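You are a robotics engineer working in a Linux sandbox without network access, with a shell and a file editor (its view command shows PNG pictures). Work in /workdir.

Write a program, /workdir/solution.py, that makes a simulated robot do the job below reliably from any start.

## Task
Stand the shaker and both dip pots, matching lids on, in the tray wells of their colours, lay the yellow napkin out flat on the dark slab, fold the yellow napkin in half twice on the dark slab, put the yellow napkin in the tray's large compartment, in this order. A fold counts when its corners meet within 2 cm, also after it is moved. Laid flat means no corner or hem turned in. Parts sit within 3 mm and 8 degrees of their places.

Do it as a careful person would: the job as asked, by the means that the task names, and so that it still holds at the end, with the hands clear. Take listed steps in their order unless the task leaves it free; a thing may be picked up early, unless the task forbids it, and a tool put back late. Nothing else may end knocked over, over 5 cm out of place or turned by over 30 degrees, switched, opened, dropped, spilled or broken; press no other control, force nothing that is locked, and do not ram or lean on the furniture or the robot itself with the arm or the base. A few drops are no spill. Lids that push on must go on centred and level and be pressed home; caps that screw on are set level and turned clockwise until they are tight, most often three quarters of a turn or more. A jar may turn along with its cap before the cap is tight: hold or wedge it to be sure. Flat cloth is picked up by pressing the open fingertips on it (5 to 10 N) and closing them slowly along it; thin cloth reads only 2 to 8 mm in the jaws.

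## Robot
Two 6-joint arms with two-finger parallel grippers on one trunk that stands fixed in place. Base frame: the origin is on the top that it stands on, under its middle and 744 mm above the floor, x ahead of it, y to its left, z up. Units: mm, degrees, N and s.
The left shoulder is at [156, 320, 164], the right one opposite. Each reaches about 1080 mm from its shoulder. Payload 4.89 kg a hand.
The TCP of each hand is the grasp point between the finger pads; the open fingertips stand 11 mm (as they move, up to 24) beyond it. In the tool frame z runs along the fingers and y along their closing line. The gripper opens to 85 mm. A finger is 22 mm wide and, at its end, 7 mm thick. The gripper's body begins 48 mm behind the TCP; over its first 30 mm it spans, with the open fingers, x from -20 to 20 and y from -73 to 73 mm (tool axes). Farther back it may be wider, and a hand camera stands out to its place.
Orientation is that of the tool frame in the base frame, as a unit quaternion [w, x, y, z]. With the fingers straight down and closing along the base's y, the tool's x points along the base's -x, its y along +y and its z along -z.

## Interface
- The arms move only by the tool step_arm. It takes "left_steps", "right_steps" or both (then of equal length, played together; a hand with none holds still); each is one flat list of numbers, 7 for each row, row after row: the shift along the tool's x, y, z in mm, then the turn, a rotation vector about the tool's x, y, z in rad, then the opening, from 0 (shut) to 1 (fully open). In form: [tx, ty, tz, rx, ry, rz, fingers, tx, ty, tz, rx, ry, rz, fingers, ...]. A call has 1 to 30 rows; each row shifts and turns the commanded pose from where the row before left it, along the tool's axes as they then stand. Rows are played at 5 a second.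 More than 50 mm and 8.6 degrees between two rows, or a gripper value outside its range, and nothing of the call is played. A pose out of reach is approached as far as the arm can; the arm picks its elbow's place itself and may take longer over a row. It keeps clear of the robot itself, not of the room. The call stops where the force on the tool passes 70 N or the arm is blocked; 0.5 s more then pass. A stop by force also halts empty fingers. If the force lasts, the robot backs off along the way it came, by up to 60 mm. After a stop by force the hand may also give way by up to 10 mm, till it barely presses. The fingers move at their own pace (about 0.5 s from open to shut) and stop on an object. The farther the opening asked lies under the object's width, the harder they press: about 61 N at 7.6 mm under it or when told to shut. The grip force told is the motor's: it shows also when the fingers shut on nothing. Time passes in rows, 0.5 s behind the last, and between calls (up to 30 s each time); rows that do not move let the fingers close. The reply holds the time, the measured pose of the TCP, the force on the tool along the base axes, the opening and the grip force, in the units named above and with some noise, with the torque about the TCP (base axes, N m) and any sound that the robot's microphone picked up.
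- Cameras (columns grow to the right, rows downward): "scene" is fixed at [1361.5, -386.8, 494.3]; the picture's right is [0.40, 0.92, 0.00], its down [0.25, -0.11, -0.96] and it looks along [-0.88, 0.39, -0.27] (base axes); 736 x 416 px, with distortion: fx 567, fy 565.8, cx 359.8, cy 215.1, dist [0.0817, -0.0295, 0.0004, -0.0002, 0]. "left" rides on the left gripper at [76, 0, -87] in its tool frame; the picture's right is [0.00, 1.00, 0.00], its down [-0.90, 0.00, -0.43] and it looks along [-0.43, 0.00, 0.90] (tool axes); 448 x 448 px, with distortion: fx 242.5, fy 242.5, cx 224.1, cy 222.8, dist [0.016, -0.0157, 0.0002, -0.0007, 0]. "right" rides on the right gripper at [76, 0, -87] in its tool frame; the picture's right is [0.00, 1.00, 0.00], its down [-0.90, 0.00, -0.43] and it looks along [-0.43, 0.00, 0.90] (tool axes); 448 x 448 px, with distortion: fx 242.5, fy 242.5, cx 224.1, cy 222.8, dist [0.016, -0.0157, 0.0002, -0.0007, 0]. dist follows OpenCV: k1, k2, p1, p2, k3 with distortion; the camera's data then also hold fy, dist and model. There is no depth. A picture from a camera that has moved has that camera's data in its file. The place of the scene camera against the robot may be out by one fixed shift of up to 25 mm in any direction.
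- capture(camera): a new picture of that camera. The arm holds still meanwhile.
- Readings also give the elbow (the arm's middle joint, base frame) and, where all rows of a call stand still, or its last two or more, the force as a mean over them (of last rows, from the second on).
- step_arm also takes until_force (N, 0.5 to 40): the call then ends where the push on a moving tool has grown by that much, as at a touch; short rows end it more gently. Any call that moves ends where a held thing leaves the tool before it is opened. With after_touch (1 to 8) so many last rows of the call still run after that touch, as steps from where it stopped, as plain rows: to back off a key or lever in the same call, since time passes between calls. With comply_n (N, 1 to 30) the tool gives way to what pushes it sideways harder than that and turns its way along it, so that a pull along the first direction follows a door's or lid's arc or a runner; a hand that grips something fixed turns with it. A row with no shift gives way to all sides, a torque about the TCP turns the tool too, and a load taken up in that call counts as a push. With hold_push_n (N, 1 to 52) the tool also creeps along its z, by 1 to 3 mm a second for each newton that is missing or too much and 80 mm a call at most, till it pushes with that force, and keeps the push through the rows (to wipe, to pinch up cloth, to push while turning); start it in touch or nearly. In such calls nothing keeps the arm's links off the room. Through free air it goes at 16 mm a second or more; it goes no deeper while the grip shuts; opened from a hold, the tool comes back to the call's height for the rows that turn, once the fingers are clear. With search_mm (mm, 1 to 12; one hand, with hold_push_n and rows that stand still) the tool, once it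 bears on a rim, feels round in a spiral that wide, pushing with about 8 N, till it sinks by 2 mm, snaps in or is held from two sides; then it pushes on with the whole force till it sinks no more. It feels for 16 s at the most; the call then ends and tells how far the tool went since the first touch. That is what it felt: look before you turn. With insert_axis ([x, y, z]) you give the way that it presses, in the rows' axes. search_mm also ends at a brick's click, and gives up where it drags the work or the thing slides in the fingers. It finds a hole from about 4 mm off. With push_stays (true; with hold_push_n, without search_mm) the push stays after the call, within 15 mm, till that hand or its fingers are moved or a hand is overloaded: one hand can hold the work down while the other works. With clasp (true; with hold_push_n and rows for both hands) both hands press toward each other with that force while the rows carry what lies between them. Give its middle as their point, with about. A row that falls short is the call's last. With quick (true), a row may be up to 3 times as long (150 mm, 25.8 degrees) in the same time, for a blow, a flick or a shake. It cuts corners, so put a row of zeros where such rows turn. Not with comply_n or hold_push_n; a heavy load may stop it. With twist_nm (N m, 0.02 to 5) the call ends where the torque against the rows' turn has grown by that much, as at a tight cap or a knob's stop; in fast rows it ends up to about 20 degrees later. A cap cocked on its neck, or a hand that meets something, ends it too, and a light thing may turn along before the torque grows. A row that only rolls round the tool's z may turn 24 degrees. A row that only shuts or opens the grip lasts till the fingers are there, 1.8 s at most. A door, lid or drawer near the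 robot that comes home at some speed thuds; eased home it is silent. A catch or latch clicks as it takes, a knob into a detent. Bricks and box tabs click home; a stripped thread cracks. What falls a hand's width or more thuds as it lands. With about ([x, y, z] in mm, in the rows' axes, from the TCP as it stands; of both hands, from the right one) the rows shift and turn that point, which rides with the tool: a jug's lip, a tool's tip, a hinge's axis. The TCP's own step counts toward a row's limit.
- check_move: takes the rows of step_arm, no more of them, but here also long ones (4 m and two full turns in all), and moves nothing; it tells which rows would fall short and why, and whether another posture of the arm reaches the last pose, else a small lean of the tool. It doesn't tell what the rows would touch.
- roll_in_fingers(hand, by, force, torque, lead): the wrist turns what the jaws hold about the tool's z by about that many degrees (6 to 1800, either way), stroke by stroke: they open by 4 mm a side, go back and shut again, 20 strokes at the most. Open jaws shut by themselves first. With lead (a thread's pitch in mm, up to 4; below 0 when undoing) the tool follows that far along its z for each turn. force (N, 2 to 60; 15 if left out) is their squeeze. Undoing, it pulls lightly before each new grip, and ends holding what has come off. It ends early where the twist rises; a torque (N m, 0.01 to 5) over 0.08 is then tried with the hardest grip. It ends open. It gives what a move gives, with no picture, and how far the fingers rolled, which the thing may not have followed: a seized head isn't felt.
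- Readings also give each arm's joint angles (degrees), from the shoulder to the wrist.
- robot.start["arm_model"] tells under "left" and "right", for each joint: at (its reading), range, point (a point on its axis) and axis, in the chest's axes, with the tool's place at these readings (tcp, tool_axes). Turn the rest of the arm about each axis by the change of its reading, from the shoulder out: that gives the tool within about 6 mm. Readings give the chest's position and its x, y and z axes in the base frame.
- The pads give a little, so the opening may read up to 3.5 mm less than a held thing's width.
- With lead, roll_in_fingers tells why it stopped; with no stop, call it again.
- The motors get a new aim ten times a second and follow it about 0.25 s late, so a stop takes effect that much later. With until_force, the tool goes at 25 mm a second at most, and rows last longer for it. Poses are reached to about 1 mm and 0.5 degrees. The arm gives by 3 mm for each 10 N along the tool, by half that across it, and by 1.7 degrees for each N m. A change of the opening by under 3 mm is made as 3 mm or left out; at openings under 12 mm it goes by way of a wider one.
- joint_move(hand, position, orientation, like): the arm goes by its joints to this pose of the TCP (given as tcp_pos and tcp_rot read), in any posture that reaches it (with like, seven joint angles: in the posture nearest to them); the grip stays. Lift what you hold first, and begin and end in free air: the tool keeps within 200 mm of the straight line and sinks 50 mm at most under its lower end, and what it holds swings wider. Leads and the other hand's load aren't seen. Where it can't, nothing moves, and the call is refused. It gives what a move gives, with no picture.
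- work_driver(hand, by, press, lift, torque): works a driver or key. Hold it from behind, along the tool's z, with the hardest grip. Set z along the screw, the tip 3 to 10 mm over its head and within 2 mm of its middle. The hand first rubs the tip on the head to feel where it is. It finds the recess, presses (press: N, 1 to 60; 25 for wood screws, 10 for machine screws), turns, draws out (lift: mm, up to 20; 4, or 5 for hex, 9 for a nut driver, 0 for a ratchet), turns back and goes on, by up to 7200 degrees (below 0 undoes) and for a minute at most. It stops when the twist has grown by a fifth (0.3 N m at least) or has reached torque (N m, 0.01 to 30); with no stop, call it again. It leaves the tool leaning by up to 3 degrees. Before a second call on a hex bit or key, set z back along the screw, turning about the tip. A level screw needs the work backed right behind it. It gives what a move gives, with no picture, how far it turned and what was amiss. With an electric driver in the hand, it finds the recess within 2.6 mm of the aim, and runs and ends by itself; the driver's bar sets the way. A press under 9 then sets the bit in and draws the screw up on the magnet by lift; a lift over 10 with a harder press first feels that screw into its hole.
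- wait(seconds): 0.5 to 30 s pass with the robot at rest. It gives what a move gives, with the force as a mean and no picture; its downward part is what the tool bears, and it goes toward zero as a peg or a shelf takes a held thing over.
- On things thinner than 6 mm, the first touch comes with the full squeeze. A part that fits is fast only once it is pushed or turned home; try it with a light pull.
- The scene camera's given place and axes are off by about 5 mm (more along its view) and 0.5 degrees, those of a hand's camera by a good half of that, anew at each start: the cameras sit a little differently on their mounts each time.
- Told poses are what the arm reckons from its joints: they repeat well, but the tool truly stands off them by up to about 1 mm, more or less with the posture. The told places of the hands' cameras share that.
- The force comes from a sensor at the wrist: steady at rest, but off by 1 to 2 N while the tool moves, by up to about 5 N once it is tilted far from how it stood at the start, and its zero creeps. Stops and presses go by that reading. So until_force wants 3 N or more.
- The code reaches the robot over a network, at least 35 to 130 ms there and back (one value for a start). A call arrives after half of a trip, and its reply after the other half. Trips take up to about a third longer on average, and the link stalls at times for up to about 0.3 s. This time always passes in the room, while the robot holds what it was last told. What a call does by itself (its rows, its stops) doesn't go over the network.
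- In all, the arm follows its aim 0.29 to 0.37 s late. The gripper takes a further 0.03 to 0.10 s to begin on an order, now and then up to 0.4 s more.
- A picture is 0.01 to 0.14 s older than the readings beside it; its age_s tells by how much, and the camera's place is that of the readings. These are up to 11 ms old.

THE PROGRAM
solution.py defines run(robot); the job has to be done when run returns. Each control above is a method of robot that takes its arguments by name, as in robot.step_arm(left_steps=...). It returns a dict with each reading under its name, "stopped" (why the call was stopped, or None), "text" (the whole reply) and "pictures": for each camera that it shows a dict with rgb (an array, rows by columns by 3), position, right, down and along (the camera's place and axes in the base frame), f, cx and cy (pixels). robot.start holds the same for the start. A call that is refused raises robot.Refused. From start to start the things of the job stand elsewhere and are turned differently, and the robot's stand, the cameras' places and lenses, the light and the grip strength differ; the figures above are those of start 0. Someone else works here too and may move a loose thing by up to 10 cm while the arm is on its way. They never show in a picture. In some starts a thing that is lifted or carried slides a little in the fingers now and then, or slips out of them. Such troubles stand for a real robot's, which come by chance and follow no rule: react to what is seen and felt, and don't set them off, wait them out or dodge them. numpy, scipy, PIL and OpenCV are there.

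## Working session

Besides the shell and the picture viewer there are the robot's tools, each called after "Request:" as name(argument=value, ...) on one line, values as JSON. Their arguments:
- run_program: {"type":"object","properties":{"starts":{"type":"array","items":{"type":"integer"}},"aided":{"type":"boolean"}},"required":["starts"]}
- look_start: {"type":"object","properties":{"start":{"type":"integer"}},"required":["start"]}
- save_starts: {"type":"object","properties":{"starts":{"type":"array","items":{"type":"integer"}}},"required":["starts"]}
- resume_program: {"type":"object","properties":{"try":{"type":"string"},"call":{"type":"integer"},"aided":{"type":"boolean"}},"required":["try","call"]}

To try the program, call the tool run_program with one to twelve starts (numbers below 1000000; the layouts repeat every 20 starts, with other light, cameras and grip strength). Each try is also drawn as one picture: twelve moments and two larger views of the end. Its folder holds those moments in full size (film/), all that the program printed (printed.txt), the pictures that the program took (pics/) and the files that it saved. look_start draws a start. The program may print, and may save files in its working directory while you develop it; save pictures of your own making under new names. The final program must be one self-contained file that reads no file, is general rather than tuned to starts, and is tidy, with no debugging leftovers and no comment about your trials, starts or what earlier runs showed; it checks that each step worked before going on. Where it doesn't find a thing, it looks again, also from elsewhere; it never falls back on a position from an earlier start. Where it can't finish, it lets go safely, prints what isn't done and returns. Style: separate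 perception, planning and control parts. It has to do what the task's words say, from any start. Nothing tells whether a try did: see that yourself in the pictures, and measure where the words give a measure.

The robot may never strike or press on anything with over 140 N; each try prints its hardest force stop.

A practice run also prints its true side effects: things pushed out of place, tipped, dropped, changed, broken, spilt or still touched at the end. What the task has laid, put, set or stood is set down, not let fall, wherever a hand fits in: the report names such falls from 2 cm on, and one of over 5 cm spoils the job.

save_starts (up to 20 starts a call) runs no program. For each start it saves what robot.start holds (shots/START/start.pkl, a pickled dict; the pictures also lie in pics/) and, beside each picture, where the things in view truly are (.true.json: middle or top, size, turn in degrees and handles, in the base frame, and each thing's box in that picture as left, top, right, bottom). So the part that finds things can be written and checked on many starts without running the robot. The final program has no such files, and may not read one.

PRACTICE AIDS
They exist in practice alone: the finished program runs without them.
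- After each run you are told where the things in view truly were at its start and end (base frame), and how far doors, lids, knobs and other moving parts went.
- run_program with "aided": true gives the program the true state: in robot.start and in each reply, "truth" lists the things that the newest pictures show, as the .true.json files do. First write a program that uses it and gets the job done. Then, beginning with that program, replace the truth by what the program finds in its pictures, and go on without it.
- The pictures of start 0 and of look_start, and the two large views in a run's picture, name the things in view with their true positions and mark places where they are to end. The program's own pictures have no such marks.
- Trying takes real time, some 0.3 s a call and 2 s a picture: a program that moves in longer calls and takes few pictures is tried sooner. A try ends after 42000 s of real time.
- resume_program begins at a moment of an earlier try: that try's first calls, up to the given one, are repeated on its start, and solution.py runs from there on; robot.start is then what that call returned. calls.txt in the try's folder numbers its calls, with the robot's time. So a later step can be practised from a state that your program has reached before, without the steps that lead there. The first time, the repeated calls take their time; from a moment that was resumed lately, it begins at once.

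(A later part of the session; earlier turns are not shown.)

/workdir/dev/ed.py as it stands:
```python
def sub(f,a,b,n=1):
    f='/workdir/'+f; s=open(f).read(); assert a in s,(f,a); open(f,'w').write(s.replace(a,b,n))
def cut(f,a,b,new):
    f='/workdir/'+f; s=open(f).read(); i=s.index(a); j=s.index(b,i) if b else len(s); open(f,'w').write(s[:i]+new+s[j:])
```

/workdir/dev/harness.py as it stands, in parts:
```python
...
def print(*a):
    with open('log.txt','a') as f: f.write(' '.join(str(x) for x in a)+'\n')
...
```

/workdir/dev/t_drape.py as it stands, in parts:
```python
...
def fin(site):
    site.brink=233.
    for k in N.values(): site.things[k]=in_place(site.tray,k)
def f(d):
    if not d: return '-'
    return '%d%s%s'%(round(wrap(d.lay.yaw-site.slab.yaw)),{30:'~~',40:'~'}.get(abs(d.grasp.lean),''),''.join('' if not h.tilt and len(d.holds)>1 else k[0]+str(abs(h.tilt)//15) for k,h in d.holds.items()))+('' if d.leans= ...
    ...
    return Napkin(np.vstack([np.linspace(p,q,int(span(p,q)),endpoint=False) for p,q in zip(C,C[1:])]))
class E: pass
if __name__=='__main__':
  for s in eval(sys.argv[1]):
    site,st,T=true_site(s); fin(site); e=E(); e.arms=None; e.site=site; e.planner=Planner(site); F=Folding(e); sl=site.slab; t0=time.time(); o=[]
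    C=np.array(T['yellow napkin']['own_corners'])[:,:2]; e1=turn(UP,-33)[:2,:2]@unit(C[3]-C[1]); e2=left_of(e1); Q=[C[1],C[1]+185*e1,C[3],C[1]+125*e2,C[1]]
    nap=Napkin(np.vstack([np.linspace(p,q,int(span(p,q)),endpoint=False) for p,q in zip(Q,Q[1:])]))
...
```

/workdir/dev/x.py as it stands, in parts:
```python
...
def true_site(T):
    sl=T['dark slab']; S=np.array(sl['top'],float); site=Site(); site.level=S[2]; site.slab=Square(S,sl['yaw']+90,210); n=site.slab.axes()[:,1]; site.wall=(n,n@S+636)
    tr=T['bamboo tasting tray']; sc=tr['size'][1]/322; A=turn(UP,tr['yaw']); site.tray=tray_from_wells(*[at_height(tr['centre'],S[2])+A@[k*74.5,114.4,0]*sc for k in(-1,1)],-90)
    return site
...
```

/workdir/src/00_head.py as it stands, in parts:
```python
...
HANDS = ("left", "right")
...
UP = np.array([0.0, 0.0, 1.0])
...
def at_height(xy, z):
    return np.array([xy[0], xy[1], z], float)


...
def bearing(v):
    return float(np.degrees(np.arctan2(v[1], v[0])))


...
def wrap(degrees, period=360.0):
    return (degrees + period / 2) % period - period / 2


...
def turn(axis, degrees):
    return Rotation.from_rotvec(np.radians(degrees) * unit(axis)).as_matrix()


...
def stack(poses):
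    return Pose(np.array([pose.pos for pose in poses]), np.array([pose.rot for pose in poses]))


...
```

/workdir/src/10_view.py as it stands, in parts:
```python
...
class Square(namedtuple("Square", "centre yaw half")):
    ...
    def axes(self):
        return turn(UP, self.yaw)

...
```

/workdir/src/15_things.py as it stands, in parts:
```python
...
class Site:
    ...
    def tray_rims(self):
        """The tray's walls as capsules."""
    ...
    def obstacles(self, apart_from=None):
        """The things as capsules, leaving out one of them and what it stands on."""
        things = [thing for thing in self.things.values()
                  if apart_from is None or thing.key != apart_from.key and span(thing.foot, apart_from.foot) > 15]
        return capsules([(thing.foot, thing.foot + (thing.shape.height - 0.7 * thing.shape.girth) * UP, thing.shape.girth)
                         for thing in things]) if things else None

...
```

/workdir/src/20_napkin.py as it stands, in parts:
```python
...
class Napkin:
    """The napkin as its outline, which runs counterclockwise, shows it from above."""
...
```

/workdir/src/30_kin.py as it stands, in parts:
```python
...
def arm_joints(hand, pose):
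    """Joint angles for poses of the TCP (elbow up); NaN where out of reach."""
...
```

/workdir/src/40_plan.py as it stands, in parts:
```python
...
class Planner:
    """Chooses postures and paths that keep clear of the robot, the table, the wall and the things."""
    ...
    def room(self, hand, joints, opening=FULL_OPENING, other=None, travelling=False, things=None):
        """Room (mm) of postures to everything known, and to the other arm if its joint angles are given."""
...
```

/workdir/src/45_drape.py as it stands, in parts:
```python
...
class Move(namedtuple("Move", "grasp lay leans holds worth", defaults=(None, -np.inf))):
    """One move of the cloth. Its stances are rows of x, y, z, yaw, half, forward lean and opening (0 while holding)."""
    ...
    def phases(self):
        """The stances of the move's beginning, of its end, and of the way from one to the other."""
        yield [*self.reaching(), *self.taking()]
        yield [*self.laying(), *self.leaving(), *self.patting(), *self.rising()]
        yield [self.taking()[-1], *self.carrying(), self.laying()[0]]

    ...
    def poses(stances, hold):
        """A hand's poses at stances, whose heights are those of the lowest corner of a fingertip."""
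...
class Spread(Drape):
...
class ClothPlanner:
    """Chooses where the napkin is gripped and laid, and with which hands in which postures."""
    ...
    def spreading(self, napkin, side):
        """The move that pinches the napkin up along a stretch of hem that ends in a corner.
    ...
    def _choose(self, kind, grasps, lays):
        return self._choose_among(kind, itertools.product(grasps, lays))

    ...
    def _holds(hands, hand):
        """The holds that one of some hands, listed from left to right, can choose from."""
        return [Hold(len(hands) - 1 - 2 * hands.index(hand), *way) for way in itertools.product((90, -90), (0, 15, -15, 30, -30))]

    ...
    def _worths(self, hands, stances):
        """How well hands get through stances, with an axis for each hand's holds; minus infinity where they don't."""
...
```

```bash
cd /workdir/dev; python3 - <<'E'
from ed import *
f='dev/t_drape.py'
sub(f,"def f(d):\n","def f(d,site):\n")
sub(f,"class E: pass","""class E: pass
def kite(T):
    import json
    r=json.loads(open('/workdir/runs/033_start1200/rec.jsonl').readline()); O=np.array(r['outline']); O=np.stack([O,(O+np.roll(O,-1,0))/2],1).reshape(-1,2); A=np.array(r['C1'])[:,:2]; B=np.array(T['yellow napkin']['own_corners'])[:,:2]
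    return Napkin((O-A[1])@turn(UP,bearing(B[3]-B[1])-bearing(A[3]-A[1]))[:2,:2].T+B[1])""")
E
cat > t_x.py <<'E'
from t_drape import *
for s in eval(sys.argv[1]):
    site,_,T=true_site(s); fin(site); P=ClothPlanner(Planner(site)); got=[]; P._choose=lambda k,g,l:got.append((g[0],l)); P.spreading(kite(T),323); g,l=got[0]; o=[]
    for h in(62,65,68,72):
        G=g._replace(half=h); m=ClothPlanner._choose(P,Spread,[G],l); beg=max(P._worths(hs,tuple(map(tuple,np.round(next(Spread(G,l[0],(0,0)).phases()),1)))).max() for hs in(HANDS,HANDS[::-1]))
        o.append('b%.0f w%.0f %s'%(beg,m.worth if m else -99,f(m,site)))
    print(s,'yaw%d'%wrap(g.yaw-site.slab.yaw),*o,sep=' | ',flush=True)
E
(python3 t_x.py 'range(10)' > /tmp/a 2>&1 & python3 t_x.py 'range(10,20)' > /tmp/b 2>&1; wait); cat /tmp/a /tmp/b
```

```text
0 | yaw93 | b7 w7 90r2 | b7 w7 90r2 | b7 w5 90r2 | b7 w5 90r2
1 | yaw96 | b-inf w-99 - | b-inf w-99 - | b-inf w-99 - | b-7 w-10 100l1r2
2 | yaw97 | b4 w4 90r2 | b3 w2 90r2 | b4 w3 90l1r2 | b5 w4 90l1r2
3 | yaw103 | b3 w0 90r1l1 | b5 w2 100r1l1 | b4 w1 100r1l1 | b5 w4 90l1r2
4 | yaw96 | b3 w3 90r1l2 | b8 w5 100r1l1 | b10 w7 100r1l1 | b10 w7 100r1l1
5 | yaw98 | b7 w-2 100r1l1 | b8 w2 110r1l1 | b12 w2 110r1l1 | b12 w3 110r1l1
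6 | yaw97 | b5 w4 90r1l2 | b8 w4 90r1l2 | b12 w4 90r1l2 | b12 w7 90l2
7 | yaw100 | b6 w4 90l2r1 | b8 w2 90l2r1 | b8 w2 90r2 | b6 w0 90r2
8 | yaw108 | b-inf w-99 - | b-inf w-99 - | b-inf w-99 - | b-inf w-99 -
9 | yaw102 | b7 w6 90r2 | b8 w5 100r1l1 | b12 w9 100r1l1 | b12 w9 100r1l1
10 | yaw100 | b7 w5 90r2 | b8 w7 90r1l1 | b12 w11 90r1l1 | b12 w11 90r1l1
11 | yaw88 | b7 w7 90r2 | b7 w7 90r2 | b7 w7 90r2 | b7 w7 90r2
12 | yaw98 | b-7 w-7 90r2 | b-6 w-6 90l2 | b-7 w-8 90l2 | b-2 w-2 90r1l2
13 | yaw98 | b7 w7 90r2 | b8 w7 90r1l1 | b12 w11 90r1l1 | b12 w11 90r1l1
14 | yaw109 | b7 w2 90r2l1 | b8 w5 100r1l1 | b12 w9 100r1l1 | b12 w9 100r1l1
15 | yaw99 | b7 w4 100l2 | b8 w4 100l2 | b12 w8 80l1r1 | b12 w8 80l1r1
16 | yaw95 | b7 w-6 90r2^2 | b8 w-5 90r1l1^2 | b12 w-2 90r2 | b9 w-3 90r2
17 | yaw99 | b3 w2 90r2 | b1 w1 90r2 | b4 w3 90l1r2 | b4 w4 90l1r2
18 | yaw98 | b7 w4 80r2 | b8 w7 90r1l1 | b12 w11 90r1l1 | b12 w11 90r1l1
19 | yaw105 | b7 w6 90r2 | b8 w7 90r1l1 | b12 w11 90r1l1 | b12 w11 90r1l1
```

```bash
cd /workdir/dev; cat > t_x.py <<'E'
from t_drape import *
np.set_printoptions(linewidth=200,suppress=True)
for s in (1,8,12):
    site,_,T=true_site(s); fin(site); P=ClothPlanner(Planner(site)); got=[]; P._choose=lambda k,g,l:got.append((g[0],l)); n=kite(T); P.spreading(n,323); g,l=got[0]; st=np.array(next(Spread(g,l[0],(0,0)).phases()))
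    print(s,'centre',((at_height(n.centre,0)-site.slab.centre)@site.slab.axes()).round(),'c1',((T['yellow napkin']['own_corners'][1]-site.slab.centre)@site.slab.axes()).round())
    for hand in HANDS[::-1]:
        hs=P._holds(HANDS[::-1],hand); q=arm_joints(hand,stack([Move.poses(st,h) for h in hs]))
        print(' ',hand,*[P.planner.room(hand,q,st[:,6],things=t).min(-1).clip(-99,99).astype(int) for t in(None,site.obstacles(),site.tray_rims())])
E
python3 t_x.py; sed -n '/def obstacles/,/def grid/p' ../src/15_things.py | head -40
```

```text
1 centre [-54.  51.   3.] c1 [ 63. 180.   0.]
  right [75 72 79 58 84 75 79 72 84 58] [75 72 71 58 42 75 71 72 42 58] [39 30 47 36 38 39 47 30 38 36]
  left [  7  -2   0 -56  -8  37  53  -2  69 -56] [  7  -2   0 -56  -8  37  37  -2  33 -56] [  7  -2   0 -56  -8  13  13  -2  14 -56]
8 centre [-70.  56.   4.] c1 [ 19. 206.   0.]
  right [60 57 63 46 67 60 63 57 67 46] [60 57 63 46 67 60 63 57 67 46] [60 57 63 46 67 60 63 57 67 46]
  left [ 15 -36   8 -83  -1  15  30 -36  45 -83] [ 15 -36   8 -83  -1  15  30 -36  45 -83] [ 15 -36   8 -83  -1  15  25 -36  22 -83]
12 centre [ 4. 39.  8.] c1 [116. 172.   1.]
  right [53 49 57 46 62 53 57 49 62 46] [53 49 57 46 62 53 57 49 62 46] [53 49 57 46 62 53 57 49 62 46]
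  left [-12  -9 -16  -6 -19  69  86  33  99  -6] [-12  -9 -16  -6 -19  69  86  33  99  -6] [-12  -9 -16  -6 -19  69  86  33  93  -6]
    def obstacles(self, apart_from=None):
        """The things as capsules, leaving out one of them and what it stands on."""
        things = [thing for thing in self.things.values()
                  if apart_from is None or thing.key != apart_from.key and span(thing.foot, apart_from.foot) > 15]
        return capsules([(thing.foot, thing.foot + (thing.shape.height - 0.7 * thing.shape.girth) * UP, thing.shape.girth)
                         for thing in things]) if things else None

    def free_room(self, places):
        """How far places on the table lie from the robot's feet, the wells and the things."""
        discs = [(np.zeros(2), 50), *((SHOULDER * mirror, 75) for mirror in MIRROR.values()),
                 *((thing.foot, thing.shape.girth) for thing in [*self.tray.wells.values(), *self.things.values()])]
        return np.min([np.linalg.norm(places[..., :2] - centre[:2], axis=-1) - radius for centre, radius in discs], axis=0)


def bare_spots(view, site):
    """Places on the slab with nothing near them, the freest first."""
    grid = level_grid(site.slab.centre, 1.45 * site.slab.half, 4.0, site.level)
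    bare = (tint(view.colours(grid), "grey") > 0.5) & (site.slab.beyond(grid) < 25)
    room = np.minimum(4.0 * ndimage.distance_transform_edt(bare), site.free_room(grid))
    return [place for place, free in peaks(room, grid, 70, 5) if free > 45]
```

```bash
cd /workdir; ls; ls src dev; wc -l src/*
```

```text
__pycache__
dev
pics
runs
shots
solution.py
src
start0
dev:
a.png
an2.py
an3.py
an4.py
an5.py
an6.py
an7.py
an8.py
an9.py
ana.py
b.png
base.py
cal.pk
cl.py
clog.sh
data.py
e1.py
e10.py
e11.py
e12.py
e13.py
e2.py
e20.py
e21.py
e22.py
e3.py
e30.py
e31.py
e32.py
e33.py
e34.py
e35.py
e36.py
e37.py
e38.py
e39.py
e4.py
e40.py
e41.py
e5.py
e6.py
e7.py
e_mock.py
ed.py
harness.py
hg.py
kin.py
lay.py
log.sh
m0.png
m1.png
mk.sh
mock.py
mont.py
mt.sh
naps.py
naps2.py
old
outl.py
outl2.py
pole.py
st_meas.py
sum.sh
summ.py
t_cal.py
t_drape.py
t_edge.py
t_flat.py
t_map.py
t_meas.py
t_meas2.py
t_mid.py
t_nap.py
t_plan.py
t_things.py
t_tray.py
t_tu2.py
t_turn.py
t_why.py
t_x.py
td.sh
undef.py
w.py
wr.py
wrists.py
x.py
y.py
z.py

src:
00_head.py
10_view.py
15_things.py
20_napkin.py
30_kin.py
40_plan.py
45_drape.py
50_control.py
52_draping.py
55_eyes.py
60_rigid.py
70_folding.py
   149 src/00_head.py
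   175 src/10_view.py
   266 src/15_things.py
   114 src/20_napkin.py
    92 src/30_kin.py
   144 src/40_plan.py
   395 src/45_drape.py
   194 src/50_control.py
   127 src/52_draping.py
    96 src/55_eyes.py
   140 src/60_rigid.py
   111 src/70_folding.py
  2003 total
```

```bash
cd /workdir; cat src/00_head.py src/45_drape.py
```

```text
"""Set a tasting tray: shaker and lidded dip pots into their wells, then the napkin, laid flat and folded twice.

Units are mm, degrees and N; places are in the robot's base frame. The parts of this file:
geometry, perception (pictures -> places), planning (places -> poses and paths),
control (paths -> robot calls) and the job itself.
"""
import functools
import itertools
import re
from collections import namedtuple

import cv2
import numpy as np
from scipy import ndimage, optimize
from scipy.spatial.transform import Rotation

HANDS = ("left", "right")
OTHER = {"left": "right", "right": "left"}
UP = np.array([0.0, 0.0, 1.0])
FULL_OPENING = 85.0


class Trouble(Exception):
    """A step did not work out."""


class NoWay(Trouble):
    """An arm has no clear way to a pose."""


# ======================================================================================
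# Geometry
# ======================================================================================

Pose = namedtuple("Pose", "pos rot")
Capsules = namedtuple("Capsules", "starts ends radii")


def first(findings):
    """The first finding that isn't None, else None."""
    return next((finding for finding in findings if finding is not None), None)


def unit(v):
    v = np.asarray(v, float)
    return v / (np.linalg.norm(v, axis=-1, keepdims=True) + 1e-12)


def dot(a, b):
    return (a * b).sum(-1)


def span(a, b):
    """Level distance between two places."""
    return float(np.hypot(a[0] - b[0], a[1] - b[1]))


def at_height(xy, z):
    return np.array([xy[0], xy[1], z], float)


def heading(degrees):
    return np.array([np.cos(np.radians(degrees)), np.sin(np.radians(degrees))])


def bearing(v):
    return float(np.degrees(np.arctan2(v[1], v[0])))


def left_of(v):
    return np.array([-v[1], v[0]])


def wrap(degrees, period=360.0):
    return (degrees + period / 2) % period - period / 2


def ramp(value, low, high):
    return np.clip((value - low) / (high - low), 0, 1)


def turn(axis, degrees):
    return Rotation.from_rotvec(np.radians(degrees) * unit(axis)).as_matrix()


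def angle_between(rot_a, rot_b):
    return float(np.degrees(Rotation.from_matrix(rot_a.T @ rot_b).magnitude()))


def tool_rot(yaw=0.0, tilt=0.0):
    """Fingers down, closing across the heading `yaw`; `tilt` leans the hand toward that heading."""
    return turn(UP, yaw) @ np.diag([-1.0, 1.0, -1.0]) @ turn([0, 1, 0], tilt)


def leaned(rot, toward, degrees):
    """The orientation `rot` with the back of the hand leaned toward a level direction."""
    return turn([-toward[1], toward[0], 0.0], degrees) @ rot


def between(a, b, t):
    swing = Rotation.from_matrix(a.rot.T @ b.rot).as_rotvec()
    return Pose(a.pos + (b.pos - a.pos) * t, a.rot @ Rotation.from_rotvec(swing * t).as_matrix())


def shifted(pose, by):
    return Pose(pose.pos + np.asarray(by, float), pose.rot)


def stack(poses):
    return Pose(np.array([pose.pos for pose in poses]), np.array([pose.rot for pose in poses]))


def segment_distance(a0, a1, b0, b1):
    """Shortest distance between two line segments; works on arrays of them."""
    da, db, r = a1 - a0, b1 - b0, a0 - b0
    aa, bb, ab = dot(da, da) + 1e-9, dot(db, db) + 1e-9, dot(da, db)
    ar, br = dot(da, r), dot(db, r)
    s = np.clip((ab * br - ar * bb) / (aa * bb - ab * ab + 1e-9), 0, 1)
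    t = np.clip((ab * s + br) / bb, 0, 1)
    s = np.clip((ab * t - ar) / aa, 0, 1)
    return np.linalg.norm(r + da * s[..., None] - db * t[..., None], axis=-1)


def capsules(items):
    """Capsules from a list of (end, end, radius); the ends may be arrays of places."""
    starts, ends, radii = zip(*items)
    return Capsules(np.stack(starts, -2).astype(float), np.stack(ends, -2).astype(float), np.array(radii, float))


def part(shapes, which):
    return Capsules(shapes.starts[..., which, :], shapes.ends[..., which, :], shapes.radii[which])


def joined(*shapes):
    return Capsules(*(np.concatenate(field) for field in zip(*filter(None, shapes))))


def gap(a, b):
    """Smallest gap between two sets of capsules."""
    distances = segment_distance(a.starts[..., :, None, :], a.ends[..., :, None, :],
                                 b.starts[..., None, :, :], b.ends[..., None, :, :])
    return (distances - a.radii[:, None] - b.radii).min((-2, -1))


def tip_reach(opening):
    """How far the fingertips stand beyond the TCP at an opening."""
    return np.interp(opening, [0, 12, 30, 43.3, 55.4, 68.5, 85.3], [23.7, 23.9, 23.3, 22, 19.7, 16.3, 10.5])




# ======================================================================================
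# Planning: cloth
# ======================================================================================

# Two hands stand `half` to either side of the middle; 0 means one hand. The fingers close along the forward
# heading, `yaw`. The middle is where they meet; open, they stand `ahead` of it. `hang` is the length of cloth
# that hangs under them once it is lifted. A hand with a forward `lean` scoops the cloth up at the table's edge;
# one without comes down on it from above.
Grasp = namedtuple("Grasp", "middle yaw half opening hang ahead lean", defaults=(0, 0))
Lay = namedtuple("Lay", "end yaw centre cost")  # where the grasp's middle and the cloth's end up; 0 is the best cost
Hold = namedtuple("Hold", "side turn tilt")  # one hand's side (1 is left), and its orientation against the heading


class Sheet(namedtuple("Sheet", "centre yaw length width folds crease", defaults=(0, 0))):
    """The cloth as a rectangle.

    `yaw` points to the side that is to be scooped up next. The last crease lies on that side's left (1) or right (-1).
    """

    @property
    def overhang(self):
        """How far that side is to stick out over the table's edge; the fewer its layers, the sooner it droops."""
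        return (25.0, 28.0, 34.0)[self.folds]

    def place(self, back, left):
        """The place so far behind that side's middle, and to its left."""
        return self.centre + (self.length / 2 - back) * heading(self.yaw) + left * heading(self.yaw + 90)


class Move(namedtuple("Move", "grasp lay leans holds worth", defaults=(None, -np.inf))):
    """One move of the cloth. Its stances are rows of x, y, z, yaw, half, forward lean and opening (0 while holding)."""

    LEANS = ((0, 35), (0, 20), (0, 0))  # the choice of forward leans at the two ends of the laying, the best first
    RELEASE, AWAY = 30, (22, 26)  # the opening that lets go, and the step forward and up that follows
    PACE = 12

    def over_grasp(self, ahead, up, opening=0.0, lean=0.0, spread=0.0):
        middle, yaw, half = self.grasp[:3]
        return [*middle + at_height(ahead * heading(yaw), up), yaw, half and half + spread, lean, opening]

    def over_end(self, ahead, up, opening=0.0, lean=0.0):
        yaw = self.grasp.yaw + wrap(self.lay.yaw - self.grasp.yaw)
        return [*self.lay.end + at_height(ahead * heading(yaw), up), yaw, max(self.grasp.half - 1.5, 0), lean, opening]

    def beyond_brink(self, out, up, opening):
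        """The stance with the lower fingertip so far out from the table's edge."""
        lean = self.grasp.lean
        return self.over_grasp(np.sign(lean) * (out - opening / 2 * heading(lean)[0]), up, opening, lean)

    def reaching(self):
        _, _, _, opening, _, ahead, lean = self.grasp
        hover = self.over_grasp(ahead + lean / 2, TRAVEL_HEIGHT + 20, opening, spread=15)
        if lean:
            under = 17 - opening * abs(heading(lean)[1])
            return [hover, *(self.beyond_brink(*place, opening) for place in ((50, 30), (45, under), (8, under)))]
        return [hover, self.over_grasp(ahead, 45, opening), self.over_grasp(ahead, 5, opening)]

    def taking(self):
        if self.grasp.lean:
            return [self.beyond_brink(8, 2, self.grasp.opening), self.beyond_brink(2, 4, 9)]
        return [self.over_grasp(0, 5, spread=-1.5), self.over_grasp(0, 25, spread=-1.5)]

    def leaving(self):
        (ahead, up), lean = self.AWAY, self.leans[1]
        return [self.over_end(0, 8, self.RELEASE, lean), self.over_end(ahead, 8 + up, self.RELEASE, lean)]

    def patting(self):
        """The way down onto a scooped hem, which the fingers have bent up."""
        return [self.over_end(12, up, 10) for up in (35, 6)] if self.grasp.lean else []

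    def rising(self):
        return [self.over_end(20, TRAVEL_HEIGHT + 20, self.RELEASE)]

    def stances(self):
        begin, end, way = self.phases()
        return np.array([*begin, *way[1:-1], *end])

    def phases(self):
        """The stances of the move's beginning, of its end, and of the way from one to the other."""
        yield [*self.reaching(), *self.taking()]
        yield [*self.laying(), *self.leaving(), *self.patting(), *self.rising()]
        yield [self.taking()[-1], *self.carrying(), self.laying()[0]]

    def cloth_room(self, site):
        return np.inf

    @staticmethod
    def poses(stances, hold):
        """A hand's poses at stances, whose heights are those of the lowest corner of a fingertip."""
        stances = np.asarray(stances)
        rots = Rotation.from_euler("ZY", stances[:, [3, 5]], degrees=True).as_matrix() @ tool_rot(hold.turn, hold.tilt)
        aside = hold.side * stances[:, 4] - 8 * np.sign(hold.turn * hold.tilt)
        raised = 11 * abs(rots[:, 2, 0]) + (7 + stances[:, 6] / 2) * abs(rots[:, 2, 1])
        tips = stances[:, :3] + np.c_[(aside * heading(stances[:, 3] + 90)).T, raised]
        return Pose(tips - tip_reach(stances[:, 6:]) * rots[..., 2], rots)

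    def stations(self, stances):
        """Stances as stations for `Arms.glide`."""
        ways = [map(Pose, *self.poses(stances, hold)) for hold in self.holds.values()]
        return [{hand: (pose, stance[6]) if stance[6] else pose for hand, pose in zip(self.holds, poses)}
                for stance, *poses in zip(stances, *ways)]


class Drape(Move):
    """The cloth is lifted till it hangs, and laid down again in a forward sweep.

    It is lifted by LIFT before it travels, and arrives with its end CRUISE above the table. That end brushes the
    table for the length BRUSH while the hands sink by DIP, and is drawn on by DRAG while the rest is laid.
    """

    LIFT, CRUISE, BRUSH, DIP, DRAG = 180, 40, 110, 24, 25

    def carrying(self):
        hang, inward = self.grasp.hang, -np.sign(self.grasp.ahead + self.grasp.lean)
        lifted = self.over_grasp(inward * min(self.LIFT, hang) / 2, self.LIFT, spread=-1.5)
        return np.linspace(lifted, np.add(self.laying()[0], [0, 0, self.CRUISE - 20, 0, 0, 0, 0]), 9)

    def laying(self):
        hang, (early, late) = self.grasp.hang, self.leans
        run = hang - self.DIP + self.DRAG + self.BRUSH
        return [self.over_end(-run - 10, hang + 20, lean=early), self.over_end(-run, hang + 2, lean=early),
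                *np.linspace(self.over_end(self.BRUSH - run, hang - self.DIP, lean=early), self.over_end(-25, 23, lean=late), 3),
                self.over_end(0, 8, lean=late)]

    def cloth_room(self, site):
        """The room that the hanging cloth leaves to things on its way."""
        things = joined(TRUNK, site.obstacles(), None if isinstance(self, Stow) else site.tray_rims())
        stances = np.array([*self.carrying()[2:], *self.laying()])
        width = max(self.grasp.half + 22, 85) * np.c_[heading(stances[:, 3] + 90).T, np.zeros(len(stances))]
        drop = np.minimum(stances[:, 2:3] - self.lay.end[2], self.grasp.hang) * UP
        strips = [(stances[:, :3] + t * width, stances[:, :3] + t * width - drop, 6) for t in np.linspace(-1, 1, 9)]
        return gap(capsules(strips), things).min()


class Spread(Drape):
    LIFT, CRUISE, BRUSH, DIP, DRAG = 80, 60, 60, 30, 0
    LEANS, AWAY, PACE = ((0, -25), (0, 0), (20, 0), (-20, -20)), (30, 2), 20


class Flatten(Spread):
    LEANS, AWAY = ((0, 30), (0, 15), (0, 0), (-20, -10)), (36, 8)


class Trail(Spread):
    LIFT, CRUISE, DRAG = 400, 90, 50


class Stow(Drape):
    LIFT, CRUISE, BRUSH, DIP, DRAG = 230, 100, 50, 24, 10
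    LEANS, AWAY = ((0, 35), (0, 20), (20, 20), (0, 0)), (30, 22)


class Turnover(Move):
    """One end of the cloth is turned over onto the other, like a page."""

    LEANS, AWAY = ((0, 40), (0, 25), (0, 10), (-10, 0), (-20, -10)), (36, 8)
    RISE, ROUNDNESS = 0.82, 1.45  # the arc's height, as a share of the page's length; 1 is a triangle and 2 an ellipse

    def carrying(self):
        angles = np.linspace(0, 180, 13)[1:-1]
        back, up = heading(angles) / np.linalg.norm(heading(angles), self.ROUNDNESS, axis=0)
        start, end = np.array([self.over_grasp(0, 8), self.over_end(0, 8)])
        arc = (start + end + back[:, None] * (start - end)) / 2
        arc[:, 2] += self.RISE * self.grasp.hang * up
        arc[:, 5] = np.interp(angles, (0, 60, 120, 180), (self.grasp.lean, self.leans[0], *self.leans))
        return arc

    def laying(self):
        return [self.over_end(0, 8, lean=self.leans[1])]


class Slide(Move):
    """The fingertips rest on the cloth and draw it over the table."""

    LEANS, PACE = ((0, 0),), 6

    def taking(self):
        return self.reaching()[-1:]

    def carrying(self):
        start, end = np.array(self.taking() + self.laying())
        swing, way = end[3] - start[3], np.linspace(start, end, 7)
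        for stance, share in zip(way, np.linspace(0, 1, 7)):
            chord = share * np.sinc(share * swing / 360) / np.sinc(swing / 360) * (end - start)[:3]
            stance[:3] = start[:3] + turn(UP, (share - 1) * swing / 2) @ chord
        return way

    def laying(self):
        return [self.over_end(0, 5, self.grasp.opening)]

    def leaving(self):
        return []

    def rising(self):
        return [self.over_end(0, up, self.grasp.opening) for up in (15, 45, TRAVEL_HEIGHT + 20)]


class ClothPlanner:
    """Chooses where the napkin is gripped and laid, and with which hands in which postures."""

    ENOUGH = 16.0
    HEM_DEPTH, RIDGE_OPENING, RIDGE_INSET = 36.5, 38.0, 14.0
    SCOOP_LEANS, HEM_INSET, END_INSET, TIP_INSET = (55, 40, 30), 22.0, 15.0, 60.0

    def __init__(self, planner):
        self.planner, self.site = planner, planner.site

    def trailing(self, napkin, side, way):
        """The move that pinches up the top layer near the tip that lies some way, so that the napkin falls open."""
        ways = {way: 0.1 * abs(wrap(way - 90)) for way in range(0, 360, 45)}
        hang = np.sqrt(2) * side - self.TIP_INSET
        for place, yaw in napkin.tips(way, self.TIP_INSET):
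            grasps = [Grasp(self.site.ground(place), yaw + off, 0, self.RIDGE_OPENING, hang) for off in (0, 180)]
            trail = self._choose(Trail, grasps, self._lays(side, 0, side / 2, ways, self._near(45)))
            if trail:
                return trail
        return None

    def spreading(self, napkin, side):
        """The move that pinches the napkin up along a stretch of hem that ends in a corner.

        It is laid down so that the other hem from that corner faces the table's front edge.
        """
        edges = [edge for edge in napkin.edges(50) if 0.4 * side < span(edge.start, edge.end) < 1.08 * side and edge.square.any()]
        for edge in sorted(edges, key=lambda edge: -span(edge.start, edge.end) - 200 * edge.square.sum()):
            along = unit(edge.end - edge.start)
            insets = [np.interp(span(edge.start, edge.end), (200, 280), (32 if square else 13, 48)) for square in edge.square]
            ends = edge.start + insets[0] * along, edge.end - insets[1] * along
            grasp = self._edge_grasp(np.mean(ends, axis=0), bearing(along) - 90, span(*ends) / 2, self.HEM_DEPTH, side)
            ways = {way + off: 0.25 * abs(off) for way in np.array([90, -90])[edge.square] for off in range(-40, 41, 10)}
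            spread = self._choose(Spread, [grasp], self._lays(side, side / 2, side / 2 - self.HEM_DEPTH, ways, self._near(45)))
            if spread:
                return spread
        return None

    def flattening(self, sheet):
        """The move that scoops the napkin up by both corners of a hem and lays it out on the slab."""
        middle, side = self._on_brink(sheet.centre, sheet.yaw), sheet.length
        grasps = [grasp for face in (1, -1) for grasp in self._scoops(middle, face, sheet.width / 2 - self.HEM_INSET, side - sheet.overhang)]
        ways = {way + off: 0.3 * abs(off) + 0.05 * abs(way - 180) for way in (0, 90, 180, 270) for off in (0, 5, -5)}
        return self._choose(Flatten, grasps, self._lays(side, side, side / 2 - sheet.overhang, ways, self._near(12)))

    def halving(self, napkin, leads):
        """The move that pinches the napkin up along a middle line, so that its halves hang together.

        It is laid down with one end toward the table's front edge, where the hands can make the next fold.
        The upper half should end in a hem that has been held, and so is straight; `leads` are the headings of those.
        """
        grasps, places = [], {}
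        for way in range(0, 360, 90):
            centre, yaw, length, width = napkin.box(self.site.slab.yaw + way)
            grasps.append(Grasp(self.site.ground(centre - heading(yaw)), yaw, width / 2 - self.RIDGE_INSET, self.RIDGE_OPENING, length / 2 - 21))
        for left in range(-108, 109, 36):
            following = self.quartering(self._at_brink(Sheet(centre, yaw, width, length / 2, 1, 1), left))
            places.update({(ahead, left): 0.1 * ahead - (following.worth if following else -10) for ahead in (12, 36)})
        lays = self._lays(length / 2, width, length / 4 - 21, {90: 0, -90: 0}, places)
        return self._choose_among(Drape, [(grasp, lay._replace(cost=lay.cost + 35 * all(abs(wrap(leads - grasp.yaw)) > 45)))
                                          for grasp in grasps for lay in lays])

    def quartering(self, sheet):
        """The move that turns the halved napkin's outer end over onto the other."""
        hinge = self.site.ground(sheet.centre)
        middle, ahead = self._on_brink(hinge, sheet.yaw), at_height(heading(sheet.yaw), 0)
        grasps = self._scoops(middle, -1, sheet.width / 2 - self.END_INSET, span(middle, hinge))
        lay = Lay(2 * hinge - middle + 4 * ahead, 2 * sheet.yaw - grasps[0].yaw, hinge - sheet.length / 4 * ahead, 0)
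        return self._choose(Turnover, grasps, [lay])

    def stowing(self, sheet):
        """The move that takes the folded napkin by its four hems and lays it in the tray."""
        (centre, yaw, _), hang = self.site.tray.compartment, sheet.length - sheet.overhang
        grasps = [grasp for face in (1, -1) for grasp in self._scoops(self._on_brink(sheet.centre, sheet.yaw), face, 0, hang)]
        return self._choose(Stow, grasps, [Lay(centre + at_height((hang - sheet.length / 2) * heading(way), 0), way, centre, 0)
                                           for way in yaw + np.arange(0, 360, 90)])

    def hem_at_brink(self, napkin, side):
        """The sheet of a hem that hangs over the table's front edge, or None."""
        yaw = self.site.slab.yaw
        place = self._on_brink(napkin.centre, yaw)[:2] + 3 * heading(yaw)
        right, left = napkin.chord(place, heading(yaw + 90))
        return Sheet(place + (left + right) / 2 * heading(yaw + 90), yaw, side, left - right) if left - right > 0.75 * side else None

    def sticks_out(self, sheet):
        """Whether a sheet's side sticks out over the table's front edge as far as a scoop needs."""
        slab = self.site.slab
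        ends = np.array([sheet.place(sheet.overhang - 2, share * sheet.width) for share in (-0.4, 0.4)])
        return abs((ends - slab.centre[:2]) @ heading(slab.yaw) - self.site.brink).max() < 9

    def sliding(self, sheet, then):
        """The move that slides a sheet till its side sticks out. `then` plans the move that is to follow."""
        slab, grasp, lays = self.site.slab, self._press(sheet), []
        swing = wrap(slab.yaw - sheet.yaw)
        offset = turn(UP, swing) @ at_height(grasp.middle[:2] - sheet.centre, 0)
        drawn = (grasp.middle - offset - slab.centre) @ slab.axes()[:, 1] + 0.9 * sheet.crease * abs(swing)
        for aside in (-140, -100, -75, -50, -25, 0, 25, 50, 75, 100, 140):
            goal = self._at_brink(sheet, drawn + aside)
            following = abs(drawn + aside) + sheet.width / 2 < slab.half and then(goal)
            if following:
                centre, pushed = at_height(goal.centre, self.site.level), max(-sheet.crease * aside, 0)
                lays.append(Lay(centre + offset, grasp.yaw + swing, centre, 0.15 * abs(aside) + 0.3 * pushed - following.worth))
        return self._choose(Slide, [grasp], lays)

    def _press(self, sheet):
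        """Where fingertips rest to slide a sheet: behind its hem, or on its crease, where the layers can't shift."""
        back, crease = sheet.overhang + 22, sheet.crease * (sheet.width / 2 - 8 - 6 * sheet.folds)
        place, yaw, half, opening = ((sheet.place(back, 0), 0, sheet.width / 2 - 30, 10),
                                     (sheet.place(sheet.length / 2, crease), 90 * sheet.crease, sheet.length / 2 - back, 10),
                                     (sheet.place(back + 26, crease), 0, 0, 64))[sheet.folds]
        return Grasp(self.site.ground(place), sheet.yaw + yaw, half, opening, 0)

    def _at_brink(self, sheet, left):
        """A sheet as it lies with its side sticking out, so far to the left of the slab's middle."""
        slab = self.site.slab
        centre = slab.centre + slab.axes() @ [self.site.brink + sheet.overhang - sheet.length / 2, left, 0]
        return sheet._replace(centre=centre[:2], yaw=slab.yaw)

    def _scoops(self, middle, face, half, hang):
        """Grasps at the table's front edge, heading outward (face 1) or inward (-1)."""
        return [Grasp(middle, self.site.slab.yaw + 90 - 90 * face, half, FULL_OPENING, hang, lean=face * lean) for lean in self.SCOOP_LEANS]

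    def _on_brink(self, place, yaw):
        """Where the line from a place along a heading crosses the table's front edge."""
        slab = self.site.slab
        way = (self.site.brink - (place[:2] - slab.centre[:2]) @ heading(slab.yaw)) / heading(yaw - slab.yaw)[0]
        return at_height(place[:2] + way * heading(yaw), self.site.level)

    def _edge_grasp(self, place, yaw, half, depth, length):
        """One finger pins the cloth at a depth from its edge, and the other pushes the edge up to it."""
        opening = depth + 8
        return Grasp(self.site.ground(place - depth * heading(yaw)), yaw, half, opening, length - depth, ahead=opening / 2)

    @staticmethod
    def _near(best):
        """Places round one that lies so far ahead of the slab's middle, with their costs."""
        return {(best + ahead, left): 0.12 * np.hypot(ahead, left) for ahead in (0, 12, 24) for left in (0, 28, -28, 40, -40)}

    def _lays(self, depth, width, lead, ways, places):
        """Lays that leave a cloth of this size on the slab, its middle `lead` behind the hands.

        `ways` and `places` hold headings and places in the slab's frame, with their costs.
        """
        slab, lays = self.site.slab, []
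        corners = np.array(list(itertools.product((-depth / 2, depth / 2), (-width / 2, width / 2), [0])))
        for way, place in itertools.product(ways, places):
            centre, axes = slab.centre + slab.axes() @ at_height(place, 0), turn(UP, slab.yaw + way)
            if slab.beyond(centre + corners @ axes.T).max() < -4:
                lays.append(Lay(centre + lead * axes[:, 0], slab.yaw + way, centre, ways[way] + places[place]))
        return lays

    def _choose(self, kind, grasps, lays):
        return self._choose_among(kind, itertools.product(grasps, lays))

    def _choose_among(self, kind, options):
        """The best move of a kind with one of some (grasp, lay) pairs; None if there is none."""
        moves = [(lay.cost + 0.04 * abs(wrap(lay.yaw - grasp.yaw)) + 6 * rank - 0.6 * abs(grasp.lean), kind(grasp, lay, leans))
                 for (grasp, lay), (rank, leans) in itertools.product(options, enumerate(kind.LEANS))]
        best, most = None, -np.inf
        for cost, move in sorted(moves, key=lambda option: option[0]):
            if most > self.ENOUGH - cost - 6:
                break
            for hands in (HANDS, HANDS[::-1]) if move.grasp.half else zip(HANDS):
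                worths = np.inf
                for phase in move.phases():
                    worths = np.minimum(worths, self._worths(hands, tuple(map(tuple, np.round(phase, 1)))) - cost)
                    if worths.max() <= most:
                        break
                if worths.max() > most and move.cloth_room(self.site) > 0:
                    choice, most = np.unravel_index(worths.argmax(), worths.shape), worths.max()
                    best = move._replace(holds={hand: self._holds(hands, hand)[index] for hand, index in zip(hands, choice)}, worth=most)
        return best

    @staticmethod
    def _holds(hands, hand):
        """The holds that one of some hands, listed from left to right, can choose from."""
        return [Hold(len(hands) - 1 - 2 * hands.index(hand), *way) for way in itertools.product((90, -90), (0, 15, -15, 30, -30))]

    @functools.lru_cache(maxsize=9999)
    def _worths(self, hands, stances):
        """How well hands get through stances, with an axis for each hand's holds; minus infinity where they don't."""
        openings, rooms, links, costs = np.array(stances)[:, 6], [], [], []
        for hand in hands:
            holds = self._holds(hands, hand)
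            postures = arm_joints(hand, stack([Move.poses(stances, hold) for hold in holds]))
            room = self.planner.room(hand, postures, openings, things=joined(self.site.obstacles(), self.site.tray_rims())).min(-1)
            room[(abs(np.diff(postures, axis=1)) > 100).any((1, 2))] = 0
            if len(hands) == 1 and room.max() > 1:
                room[room > 1] = np.minimum(room[room > 1], self.planner.room_from_resting(hand, postures[room > 1]))
            rooms.append(room)
            links.append([arm_shape(hand, row, openings)[1] if free > 1 else None for row, free in zip(postures, room)])
            costs.append([(hold.tilt / 10) ** 2 for hold in holds])
        room = functools.reduce(np.minimum.outer, rooms)
        for a, b in np.argwhere(room > 1) if len(hands) == 2 else ():
            room[a, b] = min(room[a, b], mutual_room(links[0][a], links[1][b]).min(), stand_room(links[1][b], links[0][a]).min())
        return np.where(room > 1, np.minimum(room, self.ENOUGH), -np.inf) - functools.reduce(np.add.outer, np.array(costs))
```

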